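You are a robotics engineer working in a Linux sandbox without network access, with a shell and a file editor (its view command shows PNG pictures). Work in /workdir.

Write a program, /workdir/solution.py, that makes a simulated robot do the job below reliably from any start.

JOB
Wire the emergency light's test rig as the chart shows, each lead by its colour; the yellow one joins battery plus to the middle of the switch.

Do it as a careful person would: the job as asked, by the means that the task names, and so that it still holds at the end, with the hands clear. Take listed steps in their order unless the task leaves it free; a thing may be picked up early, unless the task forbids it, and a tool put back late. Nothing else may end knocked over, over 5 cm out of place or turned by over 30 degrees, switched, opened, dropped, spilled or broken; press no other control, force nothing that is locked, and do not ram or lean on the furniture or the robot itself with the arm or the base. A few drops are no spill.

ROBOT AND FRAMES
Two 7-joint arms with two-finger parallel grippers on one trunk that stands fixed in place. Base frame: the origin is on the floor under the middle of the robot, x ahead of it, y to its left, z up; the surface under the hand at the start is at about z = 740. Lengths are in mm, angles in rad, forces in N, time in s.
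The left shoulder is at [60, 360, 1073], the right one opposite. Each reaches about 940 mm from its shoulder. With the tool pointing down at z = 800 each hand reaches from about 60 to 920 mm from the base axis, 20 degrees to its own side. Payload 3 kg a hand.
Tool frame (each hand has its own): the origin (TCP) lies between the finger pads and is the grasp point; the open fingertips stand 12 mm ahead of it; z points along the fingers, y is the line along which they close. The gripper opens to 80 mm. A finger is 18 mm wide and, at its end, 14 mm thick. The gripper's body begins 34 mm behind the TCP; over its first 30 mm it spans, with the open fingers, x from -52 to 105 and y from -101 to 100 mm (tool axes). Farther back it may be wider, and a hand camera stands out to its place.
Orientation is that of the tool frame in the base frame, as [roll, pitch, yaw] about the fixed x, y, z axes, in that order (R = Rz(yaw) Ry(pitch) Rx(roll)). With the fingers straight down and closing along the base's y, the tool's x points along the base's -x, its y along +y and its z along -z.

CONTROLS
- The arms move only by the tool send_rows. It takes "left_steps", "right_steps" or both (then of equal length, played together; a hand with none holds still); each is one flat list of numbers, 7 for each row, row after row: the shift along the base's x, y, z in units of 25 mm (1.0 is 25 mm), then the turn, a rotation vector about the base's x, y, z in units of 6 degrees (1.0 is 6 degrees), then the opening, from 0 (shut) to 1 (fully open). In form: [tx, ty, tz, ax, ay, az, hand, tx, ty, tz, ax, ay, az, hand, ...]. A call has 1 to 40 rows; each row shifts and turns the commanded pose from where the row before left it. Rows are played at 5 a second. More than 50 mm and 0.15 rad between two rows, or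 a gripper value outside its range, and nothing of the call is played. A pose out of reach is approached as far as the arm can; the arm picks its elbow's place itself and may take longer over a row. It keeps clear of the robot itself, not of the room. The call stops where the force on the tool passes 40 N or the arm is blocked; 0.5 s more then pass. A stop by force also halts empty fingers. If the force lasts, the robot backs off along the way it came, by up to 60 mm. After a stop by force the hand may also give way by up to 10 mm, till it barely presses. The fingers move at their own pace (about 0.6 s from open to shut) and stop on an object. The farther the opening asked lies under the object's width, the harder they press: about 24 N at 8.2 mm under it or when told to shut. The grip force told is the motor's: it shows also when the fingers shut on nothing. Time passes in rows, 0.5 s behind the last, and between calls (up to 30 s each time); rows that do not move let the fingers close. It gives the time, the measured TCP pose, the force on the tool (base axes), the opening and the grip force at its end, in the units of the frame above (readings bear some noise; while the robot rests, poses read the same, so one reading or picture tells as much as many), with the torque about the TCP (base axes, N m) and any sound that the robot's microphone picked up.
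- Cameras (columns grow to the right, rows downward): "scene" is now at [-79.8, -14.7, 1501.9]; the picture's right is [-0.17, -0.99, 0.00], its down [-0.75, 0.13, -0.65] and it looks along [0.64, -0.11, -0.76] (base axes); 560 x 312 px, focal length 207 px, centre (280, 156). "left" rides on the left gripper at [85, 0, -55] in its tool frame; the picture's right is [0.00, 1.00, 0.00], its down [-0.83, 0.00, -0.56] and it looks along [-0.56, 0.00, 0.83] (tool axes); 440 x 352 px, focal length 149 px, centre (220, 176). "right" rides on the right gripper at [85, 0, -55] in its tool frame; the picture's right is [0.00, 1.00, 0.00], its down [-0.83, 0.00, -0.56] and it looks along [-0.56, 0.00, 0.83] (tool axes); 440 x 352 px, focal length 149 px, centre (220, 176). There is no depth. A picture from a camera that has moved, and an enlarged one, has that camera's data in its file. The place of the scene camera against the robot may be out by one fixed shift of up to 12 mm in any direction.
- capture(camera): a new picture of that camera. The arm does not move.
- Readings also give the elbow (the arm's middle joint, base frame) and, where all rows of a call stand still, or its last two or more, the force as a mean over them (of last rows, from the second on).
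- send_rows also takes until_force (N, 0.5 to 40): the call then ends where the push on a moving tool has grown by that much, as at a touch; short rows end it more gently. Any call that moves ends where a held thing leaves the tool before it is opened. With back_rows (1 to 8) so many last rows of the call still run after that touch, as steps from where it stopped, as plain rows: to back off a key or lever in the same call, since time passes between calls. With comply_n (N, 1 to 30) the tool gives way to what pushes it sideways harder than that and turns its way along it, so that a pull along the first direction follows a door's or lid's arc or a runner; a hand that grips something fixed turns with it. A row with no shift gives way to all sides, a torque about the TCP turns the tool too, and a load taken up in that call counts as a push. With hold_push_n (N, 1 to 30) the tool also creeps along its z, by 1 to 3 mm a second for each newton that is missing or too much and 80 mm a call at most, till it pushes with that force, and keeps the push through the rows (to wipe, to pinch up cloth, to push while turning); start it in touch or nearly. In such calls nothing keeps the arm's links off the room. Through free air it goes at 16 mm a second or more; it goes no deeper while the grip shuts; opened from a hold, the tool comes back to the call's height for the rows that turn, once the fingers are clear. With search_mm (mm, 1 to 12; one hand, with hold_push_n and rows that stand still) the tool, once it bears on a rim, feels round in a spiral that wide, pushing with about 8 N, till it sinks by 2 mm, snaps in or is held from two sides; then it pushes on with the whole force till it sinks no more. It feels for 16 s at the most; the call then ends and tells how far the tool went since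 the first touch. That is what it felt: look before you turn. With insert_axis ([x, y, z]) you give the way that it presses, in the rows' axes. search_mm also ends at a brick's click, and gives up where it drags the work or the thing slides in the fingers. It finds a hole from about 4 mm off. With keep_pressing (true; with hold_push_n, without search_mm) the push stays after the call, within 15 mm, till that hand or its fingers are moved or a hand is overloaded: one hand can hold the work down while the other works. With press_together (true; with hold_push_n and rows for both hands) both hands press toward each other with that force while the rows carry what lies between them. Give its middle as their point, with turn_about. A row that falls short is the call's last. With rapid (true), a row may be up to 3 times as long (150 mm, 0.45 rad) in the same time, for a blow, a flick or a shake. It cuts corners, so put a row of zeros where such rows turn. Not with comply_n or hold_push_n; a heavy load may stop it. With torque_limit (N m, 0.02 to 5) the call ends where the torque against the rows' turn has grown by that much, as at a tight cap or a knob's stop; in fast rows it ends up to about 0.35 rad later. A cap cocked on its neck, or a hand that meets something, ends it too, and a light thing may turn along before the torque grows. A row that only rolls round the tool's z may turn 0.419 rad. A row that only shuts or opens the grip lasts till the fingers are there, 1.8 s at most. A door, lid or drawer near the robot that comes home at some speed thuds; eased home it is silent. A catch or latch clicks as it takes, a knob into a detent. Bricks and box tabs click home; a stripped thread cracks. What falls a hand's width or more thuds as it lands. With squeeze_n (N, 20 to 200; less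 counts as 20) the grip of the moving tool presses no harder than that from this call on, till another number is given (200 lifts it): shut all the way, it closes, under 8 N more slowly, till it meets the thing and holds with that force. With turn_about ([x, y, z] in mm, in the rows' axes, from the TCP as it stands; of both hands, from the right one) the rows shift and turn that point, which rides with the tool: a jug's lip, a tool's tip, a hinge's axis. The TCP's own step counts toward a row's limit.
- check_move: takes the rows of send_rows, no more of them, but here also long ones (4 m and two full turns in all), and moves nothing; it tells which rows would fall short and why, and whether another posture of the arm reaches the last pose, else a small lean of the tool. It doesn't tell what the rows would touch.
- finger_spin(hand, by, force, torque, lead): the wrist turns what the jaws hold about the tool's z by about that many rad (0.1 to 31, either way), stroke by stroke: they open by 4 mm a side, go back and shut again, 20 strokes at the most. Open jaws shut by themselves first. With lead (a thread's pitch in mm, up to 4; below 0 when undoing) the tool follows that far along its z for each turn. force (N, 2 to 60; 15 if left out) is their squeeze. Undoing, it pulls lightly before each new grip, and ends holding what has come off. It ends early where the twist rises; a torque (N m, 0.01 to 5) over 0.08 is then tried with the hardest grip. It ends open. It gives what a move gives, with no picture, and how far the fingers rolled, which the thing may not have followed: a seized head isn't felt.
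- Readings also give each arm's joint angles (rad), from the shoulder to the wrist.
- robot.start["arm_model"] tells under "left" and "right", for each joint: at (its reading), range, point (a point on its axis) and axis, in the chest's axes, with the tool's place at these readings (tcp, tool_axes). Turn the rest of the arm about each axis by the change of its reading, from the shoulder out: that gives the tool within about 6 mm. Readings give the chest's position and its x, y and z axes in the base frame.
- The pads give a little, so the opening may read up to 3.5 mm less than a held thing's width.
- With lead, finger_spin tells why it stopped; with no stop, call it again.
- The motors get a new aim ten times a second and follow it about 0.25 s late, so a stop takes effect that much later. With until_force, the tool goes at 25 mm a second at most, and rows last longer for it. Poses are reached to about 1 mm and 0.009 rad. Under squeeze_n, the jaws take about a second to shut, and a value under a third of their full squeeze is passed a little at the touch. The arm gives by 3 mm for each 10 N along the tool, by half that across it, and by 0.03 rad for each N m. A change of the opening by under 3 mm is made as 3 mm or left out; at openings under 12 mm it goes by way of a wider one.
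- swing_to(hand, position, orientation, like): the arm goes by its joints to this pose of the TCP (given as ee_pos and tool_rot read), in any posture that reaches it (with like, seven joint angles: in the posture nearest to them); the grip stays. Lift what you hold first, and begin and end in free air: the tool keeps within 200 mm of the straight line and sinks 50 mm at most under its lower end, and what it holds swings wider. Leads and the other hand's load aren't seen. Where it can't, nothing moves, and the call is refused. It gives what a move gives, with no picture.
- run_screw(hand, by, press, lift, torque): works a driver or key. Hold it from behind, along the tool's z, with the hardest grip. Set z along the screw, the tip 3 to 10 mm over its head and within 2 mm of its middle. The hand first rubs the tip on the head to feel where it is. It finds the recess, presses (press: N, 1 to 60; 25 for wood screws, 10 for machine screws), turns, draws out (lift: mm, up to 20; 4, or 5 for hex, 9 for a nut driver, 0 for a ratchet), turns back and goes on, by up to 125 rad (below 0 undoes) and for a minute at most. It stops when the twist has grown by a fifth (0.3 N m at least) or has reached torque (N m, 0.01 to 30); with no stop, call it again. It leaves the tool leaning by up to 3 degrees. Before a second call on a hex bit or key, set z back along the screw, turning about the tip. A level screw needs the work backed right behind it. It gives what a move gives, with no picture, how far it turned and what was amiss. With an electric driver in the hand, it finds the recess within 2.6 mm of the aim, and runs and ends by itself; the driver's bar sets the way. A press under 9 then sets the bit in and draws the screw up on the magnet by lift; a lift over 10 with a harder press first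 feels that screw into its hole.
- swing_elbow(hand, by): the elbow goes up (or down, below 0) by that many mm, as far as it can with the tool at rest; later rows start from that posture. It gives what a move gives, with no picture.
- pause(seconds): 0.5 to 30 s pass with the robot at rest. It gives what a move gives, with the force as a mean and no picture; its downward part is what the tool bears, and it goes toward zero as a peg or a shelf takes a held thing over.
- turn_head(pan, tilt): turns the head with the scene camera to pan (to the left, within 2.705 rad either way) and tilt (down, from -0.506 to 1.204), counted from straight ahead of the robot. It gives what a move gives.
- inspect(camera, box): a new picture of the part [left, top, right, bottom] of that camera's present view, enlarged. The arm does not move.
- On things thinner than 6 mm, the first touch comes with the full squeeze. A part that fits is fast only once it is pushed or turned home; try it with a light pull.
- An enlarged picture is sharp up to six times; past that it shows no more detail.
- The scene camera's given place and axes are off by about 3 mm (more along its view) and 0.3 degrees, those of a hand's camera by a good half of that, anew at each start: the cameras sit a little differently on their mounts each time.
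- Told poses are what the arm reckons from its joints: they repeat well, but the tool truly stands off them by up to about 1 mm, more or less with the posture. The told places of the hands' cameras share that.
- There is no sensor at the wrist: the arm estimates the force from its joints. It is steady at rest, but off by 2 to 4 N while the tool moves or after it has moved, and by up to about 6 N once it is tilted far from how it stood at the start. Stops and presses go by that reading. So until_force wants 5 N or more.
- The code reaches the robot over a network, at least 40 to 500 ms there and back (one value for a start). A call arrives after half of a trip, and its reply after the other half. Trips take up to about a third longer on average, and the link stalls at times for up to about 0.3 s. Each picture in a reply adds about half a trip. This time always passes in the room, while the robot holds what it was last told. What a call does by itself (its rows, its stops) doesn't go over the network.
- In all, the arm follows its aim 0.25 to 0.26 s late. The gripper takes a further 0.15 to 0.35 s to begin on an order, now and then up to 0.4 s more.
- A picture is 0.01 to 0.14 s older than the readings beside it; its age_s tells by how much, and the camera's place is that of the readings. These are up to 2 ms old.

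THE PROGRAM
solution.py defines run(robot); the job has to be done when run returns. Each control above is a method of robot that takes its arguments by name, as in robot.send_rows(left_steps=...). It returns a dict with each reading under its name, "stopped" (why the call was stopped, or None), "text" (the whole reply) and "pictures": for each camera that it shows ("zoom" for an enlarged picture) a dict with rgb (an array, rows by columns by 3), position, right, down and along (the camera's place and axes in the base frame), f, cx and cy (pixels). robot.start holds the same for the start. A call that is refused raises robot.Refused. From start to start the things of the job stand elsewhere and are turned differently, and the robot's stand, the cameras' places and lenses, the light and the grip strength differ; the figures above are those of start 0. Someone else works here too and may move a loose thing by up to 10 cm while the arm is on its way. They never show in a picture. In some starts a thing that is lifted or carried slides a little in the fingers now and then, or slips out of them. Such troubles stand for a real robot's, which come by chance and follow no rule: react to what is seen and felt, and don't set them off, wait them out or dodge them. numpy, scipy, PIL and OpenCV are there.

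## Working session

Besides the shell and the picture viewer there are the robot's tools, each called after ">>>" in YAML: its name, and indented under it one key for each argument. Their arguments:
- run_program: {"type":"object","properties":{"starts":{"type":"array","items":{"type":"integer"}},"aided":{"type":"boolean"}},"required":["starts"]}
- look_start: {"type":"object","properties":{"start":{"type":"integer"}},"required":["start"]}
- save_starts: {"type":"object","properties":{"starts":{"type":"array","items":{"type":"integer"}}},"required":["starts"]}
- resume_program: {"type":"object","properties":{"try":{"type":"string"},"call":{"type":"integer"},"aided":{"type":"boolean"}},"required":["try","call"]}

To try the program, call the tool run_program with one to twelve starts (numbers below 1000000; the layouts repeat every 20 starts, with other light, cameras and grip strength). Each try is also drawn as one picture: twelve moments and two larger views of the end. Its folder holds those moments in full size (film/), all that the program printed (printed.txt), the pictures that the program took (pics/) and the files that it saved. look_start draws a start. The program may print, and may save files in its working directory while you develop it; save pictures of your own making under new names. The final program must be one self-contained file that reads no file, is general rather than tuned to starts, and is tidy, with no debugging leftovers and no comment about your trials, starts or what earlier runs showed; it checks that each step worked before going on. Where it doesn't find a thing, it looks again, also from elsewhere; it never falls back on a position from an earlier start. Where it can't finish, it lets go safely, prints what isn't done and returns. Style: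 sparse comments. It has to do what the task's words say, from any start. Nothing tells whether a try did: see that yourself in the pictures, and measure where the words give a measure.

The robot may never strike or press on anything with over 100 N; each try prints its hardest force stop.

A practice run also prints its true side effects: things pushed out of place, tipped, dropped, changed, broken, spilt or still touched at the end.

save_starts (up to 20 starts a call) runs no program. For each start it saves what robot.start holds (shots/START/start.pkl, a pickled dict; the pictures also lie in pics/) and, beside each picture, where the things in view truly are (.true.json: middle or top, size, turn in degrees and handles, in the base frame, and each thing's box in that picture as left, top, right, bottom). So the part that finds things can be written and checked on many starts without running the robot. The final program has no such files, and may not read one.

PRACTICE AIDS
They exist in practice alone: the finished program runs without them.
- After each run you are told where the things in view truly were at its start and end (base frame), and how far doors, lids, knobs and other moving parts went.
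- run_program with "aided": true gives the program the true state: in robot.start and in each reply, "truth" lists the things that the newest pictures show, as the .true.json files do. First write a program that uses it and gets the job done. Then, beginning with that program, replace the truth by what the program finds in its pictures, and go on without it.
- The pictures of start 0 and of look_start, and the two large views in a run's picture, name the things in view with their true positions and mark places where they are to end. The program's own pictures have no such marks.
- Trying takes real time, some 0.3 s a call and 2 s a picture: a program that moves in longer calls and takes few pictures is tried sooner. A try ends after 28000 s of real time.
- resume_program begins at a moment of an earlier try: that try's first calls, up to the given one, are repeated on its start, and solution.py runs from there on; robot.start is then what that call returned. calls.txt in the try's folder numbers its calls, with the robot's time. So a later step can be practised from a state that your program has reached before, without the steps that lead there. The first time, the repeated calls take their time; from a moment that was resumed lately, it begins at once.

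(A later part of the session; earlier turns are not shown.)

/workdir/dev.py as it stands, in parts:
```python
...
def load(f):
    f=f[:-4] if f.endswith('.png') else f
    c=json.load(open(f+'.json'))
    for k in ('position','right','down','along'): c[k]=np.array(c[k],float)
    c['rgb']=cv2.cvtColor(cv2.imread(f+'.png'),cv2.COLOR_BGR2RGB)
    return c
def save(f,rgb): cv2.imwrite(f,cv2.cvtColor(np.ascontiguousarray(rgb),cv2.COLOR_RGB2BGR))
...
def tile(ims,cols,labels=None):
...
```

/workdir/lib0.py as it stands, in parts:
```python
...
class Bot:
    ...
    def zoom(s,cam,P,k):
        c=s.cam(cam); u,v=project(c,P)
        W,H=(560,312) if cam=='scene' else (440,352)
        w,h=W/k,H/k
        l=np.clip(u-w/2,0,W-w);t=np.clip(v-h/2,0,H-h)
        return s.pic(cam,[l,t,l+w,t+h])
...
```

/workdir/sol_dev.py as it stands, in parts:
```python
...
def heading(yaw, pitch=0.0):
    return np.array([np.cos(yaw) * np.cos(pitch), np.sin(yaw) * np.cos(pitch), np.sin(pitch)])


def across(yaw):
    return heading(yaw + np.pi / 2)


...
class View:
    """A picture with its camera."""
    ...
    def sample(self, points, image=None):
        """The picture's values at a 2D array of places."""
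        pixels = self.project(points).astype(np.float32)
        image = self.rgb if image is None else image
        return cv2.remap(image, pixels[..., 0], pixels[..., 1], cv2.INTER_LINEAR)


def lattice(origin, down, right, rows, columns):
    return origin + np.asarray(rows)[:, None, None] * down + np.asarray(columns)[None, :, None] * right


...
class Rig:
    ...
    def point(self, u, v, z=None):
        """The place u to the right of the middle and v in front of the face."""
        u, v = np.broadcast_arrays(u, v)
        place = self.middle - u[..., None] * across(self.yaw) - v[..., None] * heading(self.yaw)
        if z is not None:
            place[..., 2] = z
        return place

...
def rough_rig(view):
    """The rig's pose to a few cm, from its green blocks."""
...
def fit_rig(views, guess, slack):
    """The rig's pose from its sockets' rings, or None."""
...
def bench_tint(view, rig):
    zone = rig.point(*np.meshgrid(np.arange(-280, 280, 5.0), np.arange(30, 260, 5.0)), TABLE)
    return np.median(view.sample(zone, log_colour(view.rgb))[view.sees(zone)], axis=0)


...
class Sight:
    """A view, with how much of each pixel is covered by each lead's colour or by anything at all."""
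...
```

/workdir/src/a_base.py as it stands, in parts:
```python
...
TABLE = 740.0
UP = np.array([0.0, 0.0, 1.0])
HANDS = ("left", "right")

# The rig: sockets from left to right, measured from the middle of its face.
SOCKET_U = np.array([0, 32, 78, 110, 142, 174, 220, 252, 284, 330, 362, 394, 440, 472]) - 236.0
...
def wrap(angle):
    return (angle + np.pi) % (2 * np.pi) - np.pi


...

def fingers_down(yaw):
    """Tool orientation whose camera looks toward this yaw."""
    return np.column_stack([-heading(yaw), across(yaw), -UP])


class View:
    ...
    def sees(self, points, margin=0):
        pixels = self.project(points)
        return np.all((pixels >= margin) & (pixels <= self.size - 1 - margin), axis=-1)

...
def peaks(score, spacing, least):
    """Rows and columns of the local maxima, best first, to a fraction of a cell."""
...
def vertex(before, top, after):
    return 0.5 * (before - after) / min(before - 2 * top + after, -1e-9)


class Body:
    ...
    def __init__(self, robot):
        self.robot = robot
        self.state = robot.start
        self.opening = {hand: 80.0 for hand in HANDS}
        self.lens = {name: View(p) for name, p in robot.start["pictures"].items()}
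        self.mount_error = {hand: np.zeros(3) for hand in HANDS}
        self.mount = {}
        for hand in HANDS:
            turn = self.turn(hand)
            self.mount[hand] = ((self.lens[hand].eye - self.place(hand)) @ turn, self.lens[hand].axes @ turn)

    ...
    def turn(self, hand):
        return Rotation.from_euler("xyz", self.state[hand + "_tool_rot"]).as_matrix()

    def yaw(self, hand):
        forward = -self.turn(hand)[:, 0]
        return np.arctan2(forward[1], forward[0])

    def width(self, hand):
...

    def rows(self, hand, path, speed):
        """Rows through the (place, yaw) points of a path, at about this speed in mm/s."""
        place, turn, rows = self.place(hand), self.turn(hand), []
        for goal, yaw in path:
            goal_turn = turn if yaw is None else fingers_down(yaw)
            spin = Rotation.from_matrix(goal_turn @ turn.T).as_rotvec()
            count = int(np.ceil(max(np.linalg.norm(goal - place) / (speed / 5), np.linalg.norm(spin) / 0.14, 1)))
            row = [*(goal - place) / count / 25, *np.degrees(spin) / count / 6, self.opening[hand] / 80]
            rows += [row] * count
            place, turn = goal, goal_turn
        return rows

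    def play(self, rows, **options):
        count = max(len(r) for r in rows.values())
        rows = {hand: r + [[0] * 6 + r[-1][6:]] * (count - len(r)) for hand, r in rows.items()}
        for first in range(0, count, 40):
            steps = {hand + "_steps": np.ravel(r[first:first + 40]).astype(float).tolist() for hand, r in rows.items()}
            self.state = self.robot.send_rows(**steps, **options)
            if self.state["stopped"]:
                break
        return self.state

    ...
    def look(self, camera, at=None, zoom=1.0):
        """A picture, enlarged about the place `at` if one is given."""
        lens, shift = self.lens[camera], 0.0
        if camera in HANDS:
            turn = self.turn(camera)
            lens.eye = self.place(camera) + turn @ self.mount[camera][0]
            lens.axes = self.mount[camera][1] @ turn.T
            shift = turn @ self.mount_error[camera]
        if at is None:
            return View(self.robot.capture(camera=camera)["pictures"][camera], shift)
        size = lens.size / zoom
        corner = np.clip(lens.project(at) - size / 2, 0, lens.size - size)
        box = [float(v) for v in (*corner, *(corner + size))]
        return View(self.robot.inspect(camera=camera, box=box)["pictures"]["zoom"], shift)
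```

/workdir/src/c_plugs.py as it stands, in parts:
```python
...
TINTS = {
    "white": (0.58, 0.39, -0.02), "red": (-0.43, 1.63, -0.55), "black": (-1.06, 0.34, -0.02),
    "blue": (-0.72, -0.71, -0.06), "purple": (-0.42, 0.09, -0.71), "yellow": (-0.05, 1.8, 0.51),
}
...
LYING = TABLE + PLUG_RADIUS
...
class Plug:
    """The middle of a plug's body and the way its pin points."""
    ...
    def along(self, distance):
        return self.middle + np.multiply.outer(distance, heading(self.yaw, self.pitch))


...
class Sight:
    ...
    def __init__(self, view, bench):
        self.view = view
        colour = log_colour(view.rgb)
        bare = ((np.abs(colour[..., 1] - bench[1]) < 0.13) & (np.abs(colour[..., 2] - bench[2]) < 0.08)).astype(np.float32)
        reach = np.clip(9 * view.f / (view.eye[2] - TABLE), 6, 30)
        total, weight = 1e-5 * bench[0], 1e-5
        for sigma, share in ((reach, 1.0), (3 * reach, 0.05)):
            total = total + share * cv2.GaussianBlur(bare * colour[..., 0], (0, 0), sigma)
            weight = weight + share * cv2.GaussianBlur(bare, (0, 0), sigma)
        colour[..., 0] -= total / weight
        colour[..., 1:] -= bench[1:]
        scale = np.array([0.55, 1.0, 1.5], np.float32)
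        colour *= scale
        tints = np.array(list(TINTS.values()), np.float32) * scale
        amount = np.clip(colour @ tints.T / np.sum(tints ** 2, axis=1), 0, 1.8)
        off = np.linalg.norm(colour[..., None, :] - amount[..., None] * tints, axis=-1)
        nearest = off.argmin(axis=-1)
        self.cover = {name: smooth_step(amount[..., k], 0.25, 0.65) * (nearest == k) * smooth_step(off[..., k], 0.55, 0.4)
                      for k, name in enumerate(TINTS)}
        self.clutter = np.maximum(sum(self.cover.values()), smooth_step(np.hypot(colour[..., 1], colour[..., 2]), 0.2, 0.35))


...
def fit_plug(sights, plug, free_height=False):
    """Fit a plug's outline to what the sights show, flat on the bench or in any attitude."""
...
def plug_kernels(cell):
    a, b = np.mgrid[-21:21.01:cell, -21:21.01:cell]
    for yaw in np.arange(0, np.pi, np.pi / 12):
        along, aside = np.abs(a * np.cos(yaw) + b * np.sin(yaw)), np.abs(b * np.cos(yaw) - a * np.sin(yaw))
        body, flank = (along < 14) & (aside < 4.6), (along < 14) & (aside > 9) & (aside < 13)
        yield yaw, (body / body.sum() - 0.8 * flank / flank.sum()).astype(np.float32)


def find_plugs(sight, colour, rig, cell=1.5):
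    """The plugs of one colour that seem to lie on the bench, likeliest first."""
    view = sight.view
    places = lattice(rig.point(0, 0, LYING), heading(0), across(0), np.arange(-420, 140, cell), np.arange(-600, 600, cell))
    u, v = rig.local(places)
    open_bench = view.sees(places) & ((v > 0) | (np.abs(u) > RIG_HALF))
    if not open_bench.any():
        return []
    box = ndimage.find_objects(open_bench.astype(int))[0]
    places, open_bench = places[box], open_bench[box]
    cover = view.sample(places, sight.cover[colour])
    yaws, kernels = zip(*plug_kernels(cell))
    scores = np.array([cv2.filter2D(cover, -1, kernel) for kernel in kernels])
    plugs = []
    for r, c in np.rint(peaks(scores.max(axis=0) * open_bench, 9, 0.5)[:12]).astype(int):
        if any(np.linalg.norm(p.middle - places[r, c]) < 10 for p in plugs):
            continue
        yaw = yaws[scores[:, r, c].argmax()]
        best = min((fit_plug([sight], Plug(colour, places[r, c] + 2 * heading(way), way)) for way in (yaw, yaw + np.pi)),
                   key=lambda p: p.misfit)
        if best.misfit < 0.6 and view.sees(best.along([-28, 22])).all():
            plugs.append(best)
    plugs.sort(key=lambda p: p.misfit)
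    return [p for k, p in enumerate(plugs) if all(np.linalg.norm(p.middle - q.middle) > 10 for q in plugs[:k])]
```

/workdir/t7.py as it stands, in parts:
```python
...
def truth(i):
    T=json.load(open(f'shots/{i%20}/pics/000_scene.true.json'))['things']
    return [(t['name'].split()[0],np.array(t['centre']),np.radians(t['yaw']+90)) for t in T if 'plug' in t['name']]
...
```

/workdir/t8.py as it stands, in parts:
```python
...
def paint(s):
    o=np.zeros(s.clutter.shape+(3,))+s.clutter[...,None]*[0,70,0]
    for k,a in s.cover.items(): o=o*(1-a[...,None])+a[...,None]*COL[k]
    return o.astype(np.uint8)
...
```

View /workdir/pics/m.png

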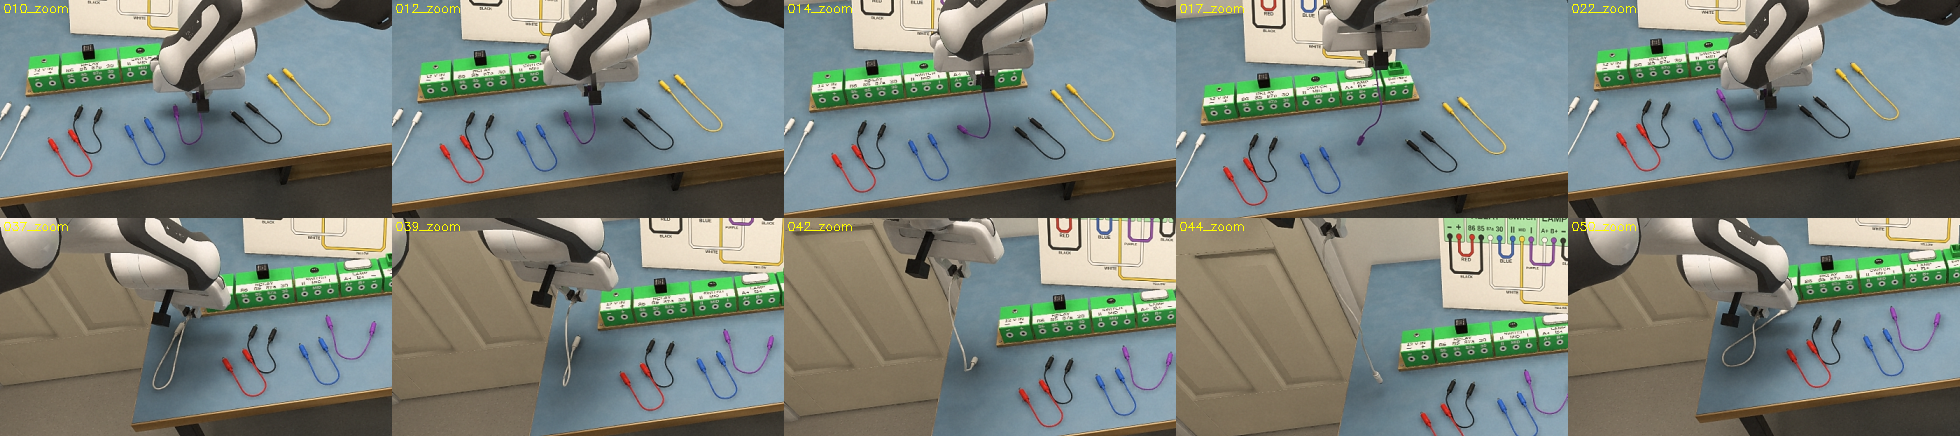

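```bash
cd /workdir && cat runs/005_start0/printed.txt | cut -c1-170 | head -60; cat > t9.py <<'E'
from dev import *
import sol_dev as S, sys
from t7 import truth
from t8 import paint
ims=[]
for i in (1,3,5,7,9,11,12,13,15,17,19,20):
    d=glob.glob(f'runs/00[78]_start{i}')[0]
    Z=sorted(glob.glob(d+'/pics/*zoom.png'))
    v0=S.View(load(Z[0])); rig=S.fit_rig([v0],S.rough_rig(S.View(load(sorted(glob.glob(d+'/pics/*scene.png'))[1]))),45)
    for f in (Z[2],Z[5]):
        v=S.View(load(f)); s=S.Sight(v,S.bench_tint(v,rig)); o=paint(s)
        for n in ('black','white'):
            c=np.mean([t[1] for t in truth(i) if t[0]==n] or [[600,0,746]],0)
            g=S.lattice(c,-S.heading(0),-S.across(0),np.arange(-40,50,.75),np.arange(-45,45,.75))
            ims+=[v.sample(g),v.sample(g,o)]
save('pics/m.png',tile(ims,16))
E
python t9.py
```

```text
[{'name': 'purple plug', 'centre': [623.0, -111.0, 746.0], 'size': [12.0, 12.0, 50.0], 'yaw': -96.0, 'tilt': 90, 'foot_top_z': [740.0, 752.0]}, {'name': 'purple plug', 'c
above t 5.3 [619.6, -110.7, 803.4] [-3.138, 0.002, 3.037] F [-1.7, 0.1, -0.3] op 26.6 0.0 None
near t 7.3 [620.3, -110.8, 762.0] [3.135, 0.0, 3.038] F [-1.5, 0.3, 0.0] op 26.6 0.1 None
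down t 8.8 [619.8, -110.7, 753.2] [-3.14, 0.0, 3.039] F [-0.8, -0.6, 1.6] op 26.6 0.1 None
shut t 11.2 [619.9, -110.7, 753.4] [-3.14, 0.0, 3.039] F [-0.7, -0.7, 1.7] op 10.9 23.9 None
lift t 13.6 [619.5, -111.0, 798.5] [-3.14, 0.0, 3.039] F [-1.6, -0.1, -1.1] op 10.9 24.0 None
pre t 17.0 [699.2, -79.2, 800.6] [-3.14, -0.003, 3.137] F [-1.3, 0.9, -0.7] op 10.9 24.2 None
pre t 19.4 [699.9, -78.6, 785.7] [3.14, 0.002, 3.136] F [-0.7, -0.1, -0.4] op 10.9 24.1 None
[{'name': 'purple patch lead', 'centre': [616.0, -81.0, 757.0], 'corners': [[582.0, -71.0, 745.0], [617.0, -139.0, 746.0], [680.0, -79.0, 779.0], [608.0, -50.0, 760.0]], 
in t 21.9 [700.8, -79.0, 785.8] [3.14, 0.002, 3.136] F [-0.8, 0.1, -0.6] op 10.9 23.7 None
in t 23.0 [703.1, -79.1, 785.8] [3.14, 0.003, 3.136] F [-0.7, 0.1, -0.9] op 10.9 23.9 None
in t 24.1 [705.0, -79.4, 786.0] [3.14, 0.002, 3.136] F [-1.3, -0.1, -0.9] op 10.9 23.7 None
in t 25.3 [707.2, -78.8, 785.6] [3.14, 0.002, 3.136] F [-1.2, -0.2, -0.8] op 10.9 23.4 None
in t 26.4 [709.2, -79.1, 785.7] [3.14, 0.002, 3.136] F [-2.2, 0.4, -0.9] op 10.9 24.5 None
in t 27.5 [710.2, -79.3, 785.5] [3.14, 0.002, 3.136] F [-4.6, 0.4, -0.4] op 10.9 23.8 None
in t 28.7 [710.6, -78.2, 785.1] [-3.141, -0.007, 3.138] F [-8.0, 0.4, -2.1] op 10.9 24.4 None
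in t 29.8 [713.0, -77.5, 783.9] [3.14, -0.007, 3.14] F [-7.3, 1.5, -1.6] op 10.9 23.8 None
in t 30.9 [713.9, -77.6, 783.9] [-3.142, -0.007, -3.14] F [-8.3, 1.6, -1.7] op 10.9 24.2 None
in t 32.0 [714.7, -77.5, 783.8] [-3.14, -0.009, -3.14] F [-11.5, 1.6, -0.4] op 10.9 24.1 None
in t 33.2 [715.8, -77.3, 784.0] [-3.14, -0.01, -3.14] F [-15.6, 1.0, 1.0] op 10.9 24.3 None
in t 34.3 [719.7, -77.2, 783.9] [-3.14, -0.007, -3.14] F [-9.4, 2.7, -1.1] op 10.9 24.2 None
t: 34.3
left_ee_pos: [449.5, 449.9, 1065.3]
left_tool_rot: [-3.141, 0.0, 3.141]
left_force: [2.0, 1.4, -0.9]
left_ft_torque: [-0.04, 0.12, -0.04]
left_opening: 80.0
left_grasp_force: 0.1
left_joint angles: [0.012, -0.457, -0.223, 2.541, -0.113, 1.049, -0.133]
left_elbow: [-7.0, 379.0, 1391.9]
right_ee_pos: [719.7, -77.2, 783.9]
right_tool_rot: [-3.14, -0.007, -3.14]
right_force: [-9.4, 2.7, -1.1]
right_ft_torque: [-0.31, -0.03, 0.07]
right_opening: 10.9
right_grasp_force: 24.2
right_joint angles: [0.351, 0.909, 0.066, 1.44, -0.072, 0.801, 0.44]
right_elbow: [340.0, -252.1, 1201.9]
right joints allow a turn about the tool's z of: [1.92, -4.538]
chest position: [-0.1, 0.1, 1073.0]
chest axes: [[1.0, 0.0, 0.0001], [0.0, 1.0, 0.0], [-0.0001, 0.0, 1.0]]
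head pan, tilt: [-0.173, 0.86]
heard: snap
[{'name': 'purple patch lead', 'centre': [632.0, -78.0, 757.0], 'corners': [[599.0, -69.0, 745.0], [623.0, -138.0, 746.0], [700.0, -78.0, 777.0], [625.0, -47.0, 759.0]], 
open t 37.2 [719.7, -77.2, 783.8] [-3.141, -0.007, -3.138] F [-2.2, 0.2, 0.1] op 19.8 0.0 None
[{'name': 'purple patch lead', 'centre': [632.0, -78.0, 757.0], 'corners': [[599.0, -69.0, 745.0], [623.0, -138.0, 746.0], [700.0, -78.0, 777.0], [625.0, -47.0, 759.0]], 
[{'name': 'purple plug', 'centre': [723.0, -78.0, 777.0], 'size': [12.0, 12.0, 50.0], 'yaw': -89.0, 'tilt': 88, 'foot_top_z': [769.0, 784.0]}, {'name': 'purple plug', 'ce
above t 45.5 [631.8, -156.4, 804.1] [-3.136, -0.005, 2.023] F [-0.3, 0.9, -0.5] op 25.9 0.1 None
near t 47.4 [633.0, -156.5, 761.5] [3.14, 0.0, 2.028] F [-1.0, -0.1, -1.0] op 25.9 0.2 None
down t 48.9 [630.8, -156.2, 753.4] [-3.141, 0.0, 2.028] F [-0.5, -0.9, 0.2] op 25.9 0.1 None
shut t 51.1 [630.9, -156.2, 753.5] [3.14, 0.0, 2.028] F [-0.4, -1.1, 0.1] op 10.9 24.2 None
lift t 53.5 [631.2, -156.1, 798.0] [-3.141, 0.0, 2.028] F [-1.2, 0.7, -0.4] op 10.9 24.1 None
pre t 57.3 [699.7, -156.2, 800.9] [3.136, 0.0, 3.131] F [-1.5, 0.1, -0.8] op 10.9 24.1 None
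pre t 59.5 [699.3, -157.3, 784.9] [-3.138, -0.002, 3.138] F [0.3, 0.2, -0.6] op 10.9 24.1 None
[{'name': 'purple patch lead', 'centre': [644.0, -112.0, 772.0], 'corners': [[612.0, -127.0, 767.0], [679.0, -158.0, 778.0], [700.0, -78.0, 777.0], [624.0, -87.0, 770.0]]
in t 61.9 [701.2, -157.3, 785.3] [-3.138, -0.002, 3.138] F [-0.3, 0.3, -0.7] op 10.9 23.7 None
in t 63.0 [703.0, -156.9, 785.0] [-3.138, -0.002, 3.138] F [-0.9, -0.7, -1.0] op 10.9 23.9 None
in t 64.2 [705.3, -157.1, 785.3] [-3.138, -0.002, 3.138] F [-0.7, -0.7, -1.1] op 10.9 24.2 None
in t 65.3 [706.7, -157.4, 785.6] [-3.138, -0.002, 3.138] F [-0.8, -0.1, -0.7] op 10.9 24.3 None
in t 66.4 [709.0, -156.6, 785.4] [-3.138, -0.002, 3.138] F [-1.6, -0.3, -0.5] op 10.9 23.7 None
```

View /workdir/pics/m.png

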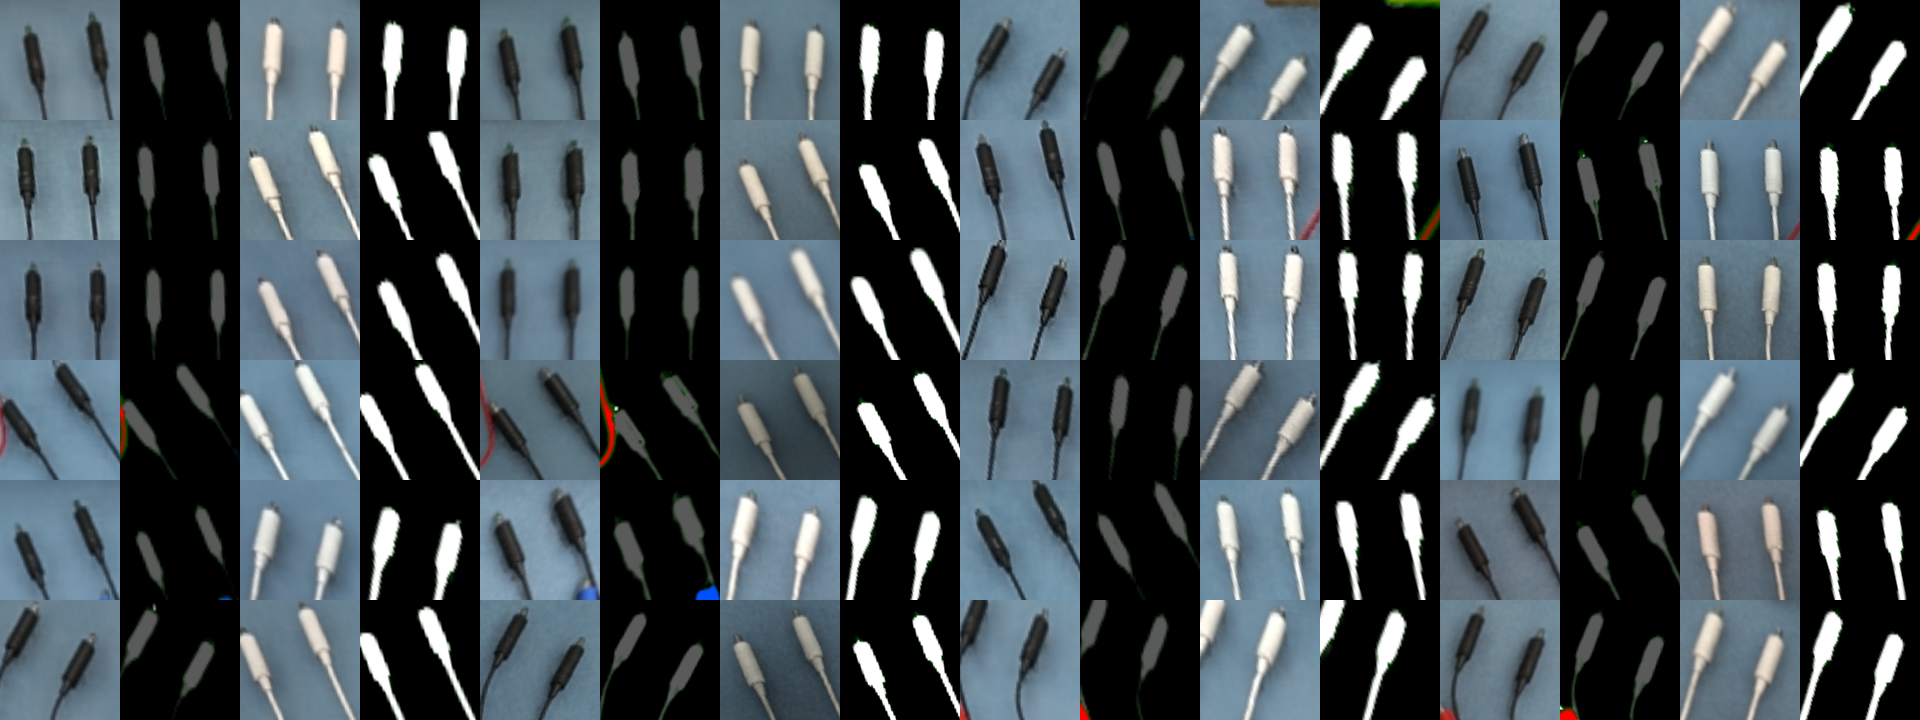

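```bash
cd /workdir && python - <<'E'
import re
s=open('src/c_plugs.py').read()
s=s.replace('''"white": (0.58, 0.39, -0.02), "red": (-0.43, 1.63, -0.55), "black": (-1.06, 0.34, -0.02),
    "blue": (-0.72, -0.71, -0.06), "purple": (-0.42, 0.09, -0.71), "yellow": (-0.05, 1.8, 0.51),''','''"white": (0.66, 0.45, -0.02), "red": (-0.36, 1.36, -0.46), "black": (-0.74, 0.24, -0.01),
    "blue": (-0.62, -0.61, -0.05), "purple": (-0.38, 0.08, -0.64), "yellow": (-0.04, 1.5, 0.42),''')
s=s.replace('''        reach = np.clip(9 * view.f / (view.eye[2] - TABLE), 6, 30)
        total, weight = 1e-5 * bench[0], 1e-5
''','''        reach = np.clip(9 * view.f / (view.eye[2] - TABLE), 6, 30)
        self.bench = cv2.morphologyEx(bare, cv2.MORPH_OPEN, np.ones((3, 3)))
        bare *= colour[..., 0] > cv2.GaussianBlur(colour[..., 0], (0, 0), reach / 2) - 0.12
        total, weight = 1e-5 * bench[0], 1e-5
''')
s=s.replace("0, 1.8)","0, 2.2)")
s=s.replace('''    cover = view.sample(places, sight.cover[colour])
    yaws''','''    cover = view.sample(places, sight.cover[colour])
    open_bench &= cv2.blur(view.sample(places, sight.bench), (int(50 / cell),) * 2) > 0.3
    yaws''')
open('src/c_plugs.py','w').write(s)
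E
cat src/a_base.py src/b_rig.py src/c_plugs.py > sol_dev.py; python t8.py 3 7 9 13 15 19; cp pics/m.png pics/m2.png; python t9.py
```

```text
1:  | 17 max 0.20 [] 2.6s | 12 max 0.47 [] 1.9s | 14 max 0.49 [] 2.0s
2:  | 18 max 0.24 [] 3.1s | 20 max 0.49 [] 3.4s | 17 max 0.48 [] 2.6s
3:  | 22 max 0.53 [] 3.2s | 12 max 0.54 [] 1.9s | 12 max 0.49 [] 1.9s
4:  | 17 max 0.27 [] 2.4s | 15 max 0.47 [] 2.2s | 19 max 0.51 [] 3.3s
5:  | 18 max 0.54 [] 3.6s | 15 max 0.56 [] 2.2s | 14 max 0.49 [] 1.8s
6:  | 16 max 0.23 [] 2.4s | 14 max 0.49 [] 1.9s | 15 max 0.50 [] 1.6s
7:  | 17 max 0.26 [] 2.6s | 13 max 0.41 [] 2.2s | 13 max 0.48 [] 2.6s
8:  | 20 max 0.52 [] 3.0s | 16 max 0.50 [] 2.5s | 12 max 0.42 [] 1.9s
9:  | 26 max 0.35 [] 3.0s | 14 max 0.60 [] 2.1s | 11 max 0.44 [] 1.8s
10:  | 18 max 0.22 [] 3.0s | 13 max 0.48 [] 2.7s | 12 max 0.42 [] 2.4s
11:  | 20 max 0.23 [] 2.8s | 18 max 0.52 [] 2.3s | 11 max 0.49 [] 2.0s
12:  | 19 max 0.24 [] 2.6s | 16 max 0.41 [] 2.1s | 15 max 0.41 [] 3.0s
13:  | 21 max 0.52 [] 4.1s | 17 max 0.50 [] 2.8s | 10 max 0.52 [] 2.2s
14:  | 19 max 0.24 [] 2.6s | 11 max 0.17 [] 1.8s | 8 max 0.19 [] 1.7s
15:  | 25 max 0.56 [] 3.5s | 13 max 0.42 [] 2.1s | 11 max 0.59 [] 2.7s
16:  | 19 max 0.25 [] 3.6s | 10 max 0.38 [] 2.3s | 9 max 0.24 [] 1.6s
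17:  | 22 max 0.22 [] 2.9s | 18 max 0.51 [] 2.2s | 14 max 0.32 [] 2.4s
18:  | 18 max 0.24 [] 2.6s | 15 max 0.50 [] 2.6s | 11 max 0.48 [] 2.5s
19:  | 20 max 0.32 [] 3.6s | 9 max 0.24 [] 2.2s | 11 max 0.49 [] 1.7s
20:  | 18 max 0.27 [] 2.4s | 14 max 0.35 [] 2.4s | 14 max 0.25 [] 2.0s
```

View /workdir/pics/m2.png

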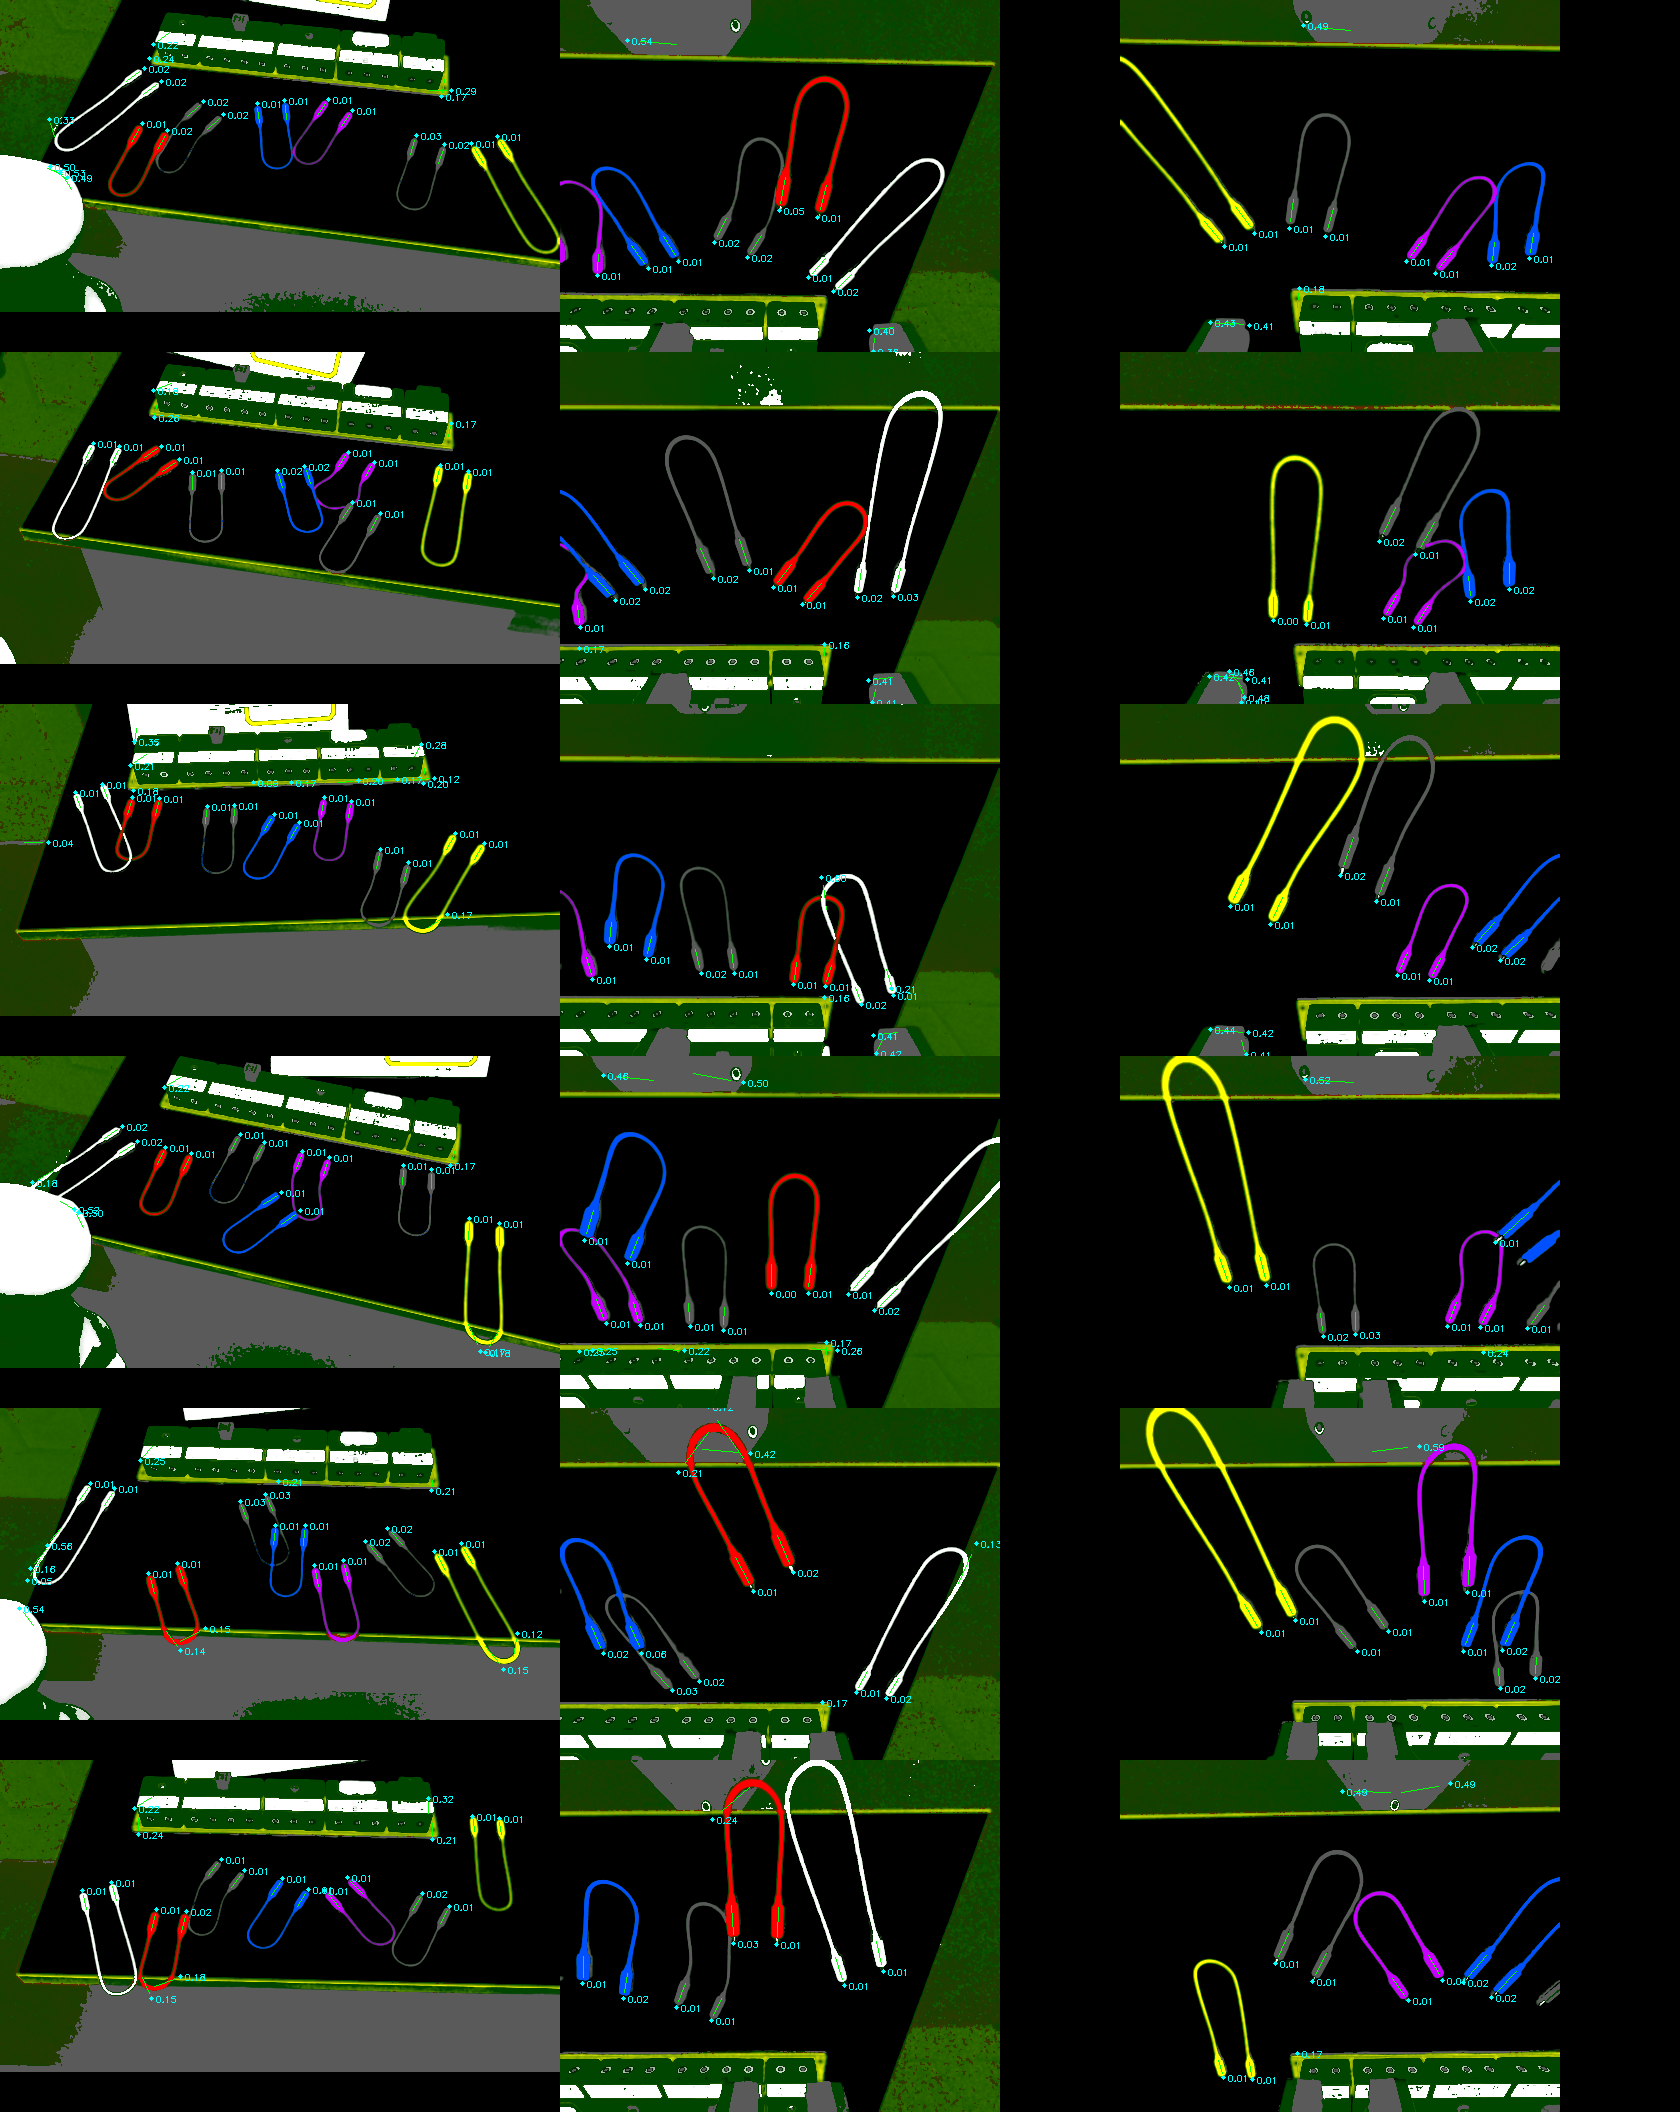

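```bash
cd /workdir && python - <<'E'
s=open('src/a_base.py').read()
s=s.replace('''HANDS = ("left", "right")
''','''HANDS = ("left", "right")
SIDE = {"left": 1, "right": -1}
''')
s=s.replace('''        forward = -self.turn(hand)[:, 0]
        return np.arctan2(forward[1], forward[0])
''','''        """The tool's yaw, counted within the range of this wrist."""
        forward, middle = -self.turn(hand)[:, 0], -0.6 * SIDE[hand]
        return middle + wrap(np.arctan2(forward[1], forward[0]) - middle)
''')
a=s.index('    def rows(self'); b=s.index('    def play(')
s=s[:a]+'''    def rows(self, hand, path, speed):
        """Rows through the (place, yaw) points of a path, fingers down, at about this speed in mm/s."""
        place, yaw, rows = self.place(hand), self.yaw(hand), []
        lean = Rotation.from_matrix(fingers_down(yaw) @ self.turn(hand).T).as_rotvec()
        for goal, goal_yaw in path:
            spin = np.zeros(3) if goal_yaw is None else lean + (goal_yaw - yaw) * UP
            count = int(np.ceil(max(np.linalg.norm(goal - place) / (speed / 5), np.linalg.norm(spin) / 0.14, 1)))
            rows += [[*(goal - place) / count / 25, *np.degrees(spin) / count / 6, self.opening[hand] / 80]] * count
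            place = goal
            if goal_yaw is not None:
                yaw, lean = goal_yaw, np.zeros(3)
        return rows

'''+s[b:]
s=s.replace('''        self.mount_error = {hand: np.zeros(3) for hand in HANDS}
''','''        self.shift = {name: np.zeros(3) for name in self.lens}
''')
s=s.replace('''        lens, shift = self.lens[camera], 0.0
''','''        lens, shift = self.lens[camera], self.shift[camera]
''')
s=s.replace("shift = turn @ self.mount_error[camera]","shift = turn @ shift")
s=s.rstrip()+'''

    def turn_head(self, pan, tilt):
        self.state = self.robot.turn_head(pan=pan, tilt=tilt)
        self.lens["scene"] = View(self.robot.capture(camera="scene")["pictures"]["scene"])

    def centre_camera(self, hand):
        """Find the hand camera's sideways offset from the mirror symmetry of the fingers."""
        self.shift[hand] = np.zeros(3)
        self.shift[hand][1] = -mirror_line(self.look(hand, self.place(hand), 3.5), self.place(hand))


def mirror_line(view, middle, cell=0.2):
    patch = view.sample(lattice(middle, view.axes[1], view.axes[0], np.arange(-12, 12, cell), np.arange(-38, 38.01, cell)))
    edges = cv2.Sobel(cv2.GaussianBlur(np.log(patch.astype(np.float32).mean(axis=2) + 8), (0, 0), 2), -1, 1, 0)
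    margin = int(10 / cell)
    score = cv2.matchTemplate(edges, -edges[:, margin:-margin][:, ::-1].copy(), cv2.TM_CCORR_NORMED)[0]
    best = 1 + np.argmax(score[1:-1])
    return (best + vertex(*score[best - 1:best + 2]) - margin) * cell / 2


'''
open('src/a_base.py','w').write(s)

s=open('src/c_plugs.py').read()
a=s.index('def find_plugs(')
s=s[:a]+'''def find_plugs(sight, colour, near, reach, cell=1.5):
    """The plugs of one colour that seem to lie on the bench near a place, likeliest first."""
    view, span = sight.view, np.arange(-reach - 30, reach + 30, cell)
    places = lattice(level(near, LYING), heading(0), across(0), span, span)
    seen = view.sees(places)
    if not seen.any():
        return []
    box = ndimage.find_objects(seen.astype(int))[0]
    places, seen = places[box], seen[box]
    on_bench = cv2.morphologyEx(view.sample(places, sight.bench), cv2.MORPH_CLOSE, disc(22 / cell)) > 0.5
    cover = view.sample(places, sight.cover[colour])
    yaws, kernels = zip(*plug_kernels(cell))
    scores = np.array([cv2.filter2D(cover, -1, kernel) for kernel in kernels])
    plugs = []
    for r, c in np.rint(peaks(scores.max(axis=0) * seen * on_bench, 9, 0.42)[:12]).astype(int):
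        if any(np.linalg.norm(p.middle - places[r, c]) < 10 for p in plugs):
            continue
        yaw = yaws[scores[:, r, c].argmax()]
        best = min((fit_plug([sight], Plug(colour, places[r, c] + 2 * heading(way), way)) for way in (yaw, yaw + np.pi)),
                   key=lambda p: p.misfit)
        if best.misfit < 0.3 and view.sees(best.along([-28, 22])).all() and apart(best.middle, near) < reach:
            plugs.append(best)
    plugs.sort(key=lambda p: p.misfit)
    return [p for k, p in enumerate(plugs) if all(np.linalg.norm(p.middle - q.middle) > 10 for q in plugs[:k])]


'''
open('src/c_plugs.py','w').write(s)
s=open('src/a_base.py').read()
s=s.replace('''def fingers_down(yaw):''','''def level(place, z):
    return np.array([place[0], place[1], z])


def apart(a, b):
    return np.linalg.norm((np.asarray(a) - b)[..., :2], axis=-1)


def disc(radius):
    return cv2.getStructuringElement(cv2.MORPH_ELLIPSE, (2 * int(radius) + 1,) * 2)


def fingers_down(yaw):''')
open('src/a_base.py','w').write(s)
E
cat src/a_base.py src/b_rig.py src/c_plugs.py > sol_dev.py
cat > t10.py <<'E'
from dev import *
import sol_dev as S
from t7 import truth
np.set_printoptions(suppress=True,precision=2,linewidth=170)
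R=np.array([[0,1,0],[-.826,0,-.564],[-.564,0,.826]])
for i in range(1,21):
    d=glob.glob(f'runs/00[78]_start{i}')[0]
    Z=sorted(glob.glob(d+'/pics/*zoom.png'))
    v0=S.View(load(Z[0])); rig=S.fit_rig([v0],S.rough_rig(S.View(load(sorted(glob.glob(d+'/pics/*scene.png'))[1]))),45)
    v=S.View(load(Z[2])); s=S.Sight(v,S.bench_tint(v,rig))
    o=[]
    for c in S.TINTS:
        P=S.find_plugs(s,c,rig.point(0,150),600); n=4 if c=='black' else 2
        o.append('%.2f'%P[n-1].misfit+('/%.2f'%P[n].misfit if len(P)>n else ''))
    m=[]
    if i>10:
      for k in (3,10,4,12):
        v=S.View(load(Z[k])); turn=v.axes.T@R; tcp=v.eye-turn@[85,0,-55]; m.append(S.mirror_line(v,tcp))
    print(i,*o,np.array(m))
E
python t10.py
```

```text
1 0.02 0.01 0.02/0.11 0.02 0.01 0.01 []
2 0.02 0.01 0.02 0.02/0.14 0.01 0.01 []
3 0.02 0.02 0.03 0.01 0.01 0.01 []
4 0.02/0.16 0.01 0.03/0.12 0.02 0.01 0.01 []
5 0.01 0.01 0.01 0.03 0.01 0.01/0.18 []
6 0.01/0.11 0.01 0.01 0.01 0.01 0.01 []
7 0.01/0.15 0.01 0.01/0.20 0.02 0.01 0.01 []
8 0.01 0.02 0.02/0.10 0.01 0.01 0.01/0.17 []
9 0.01 0.01 0.01/0.10 0.01 0.01 0.01/0.09 []
10 0.01/0.20 0.01 0.01 0.02 0.02 0.01/0.14 []
11 0.02 0.01 0.02/0.15 0.02 0.01 0.01 [0.43 0.42 1.13 1.13]Traceback (most recent call last):
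  File "/workdir/t10.py", line 18, in <module>
    v=S.View(load(Z[k])); turn=v.axes.T@R; tcp=v.eye-turn@[85,0,-55]; m.append(S.mirror_line(v,tcp))
                  ~^^^
IndexError: list index out of range
```

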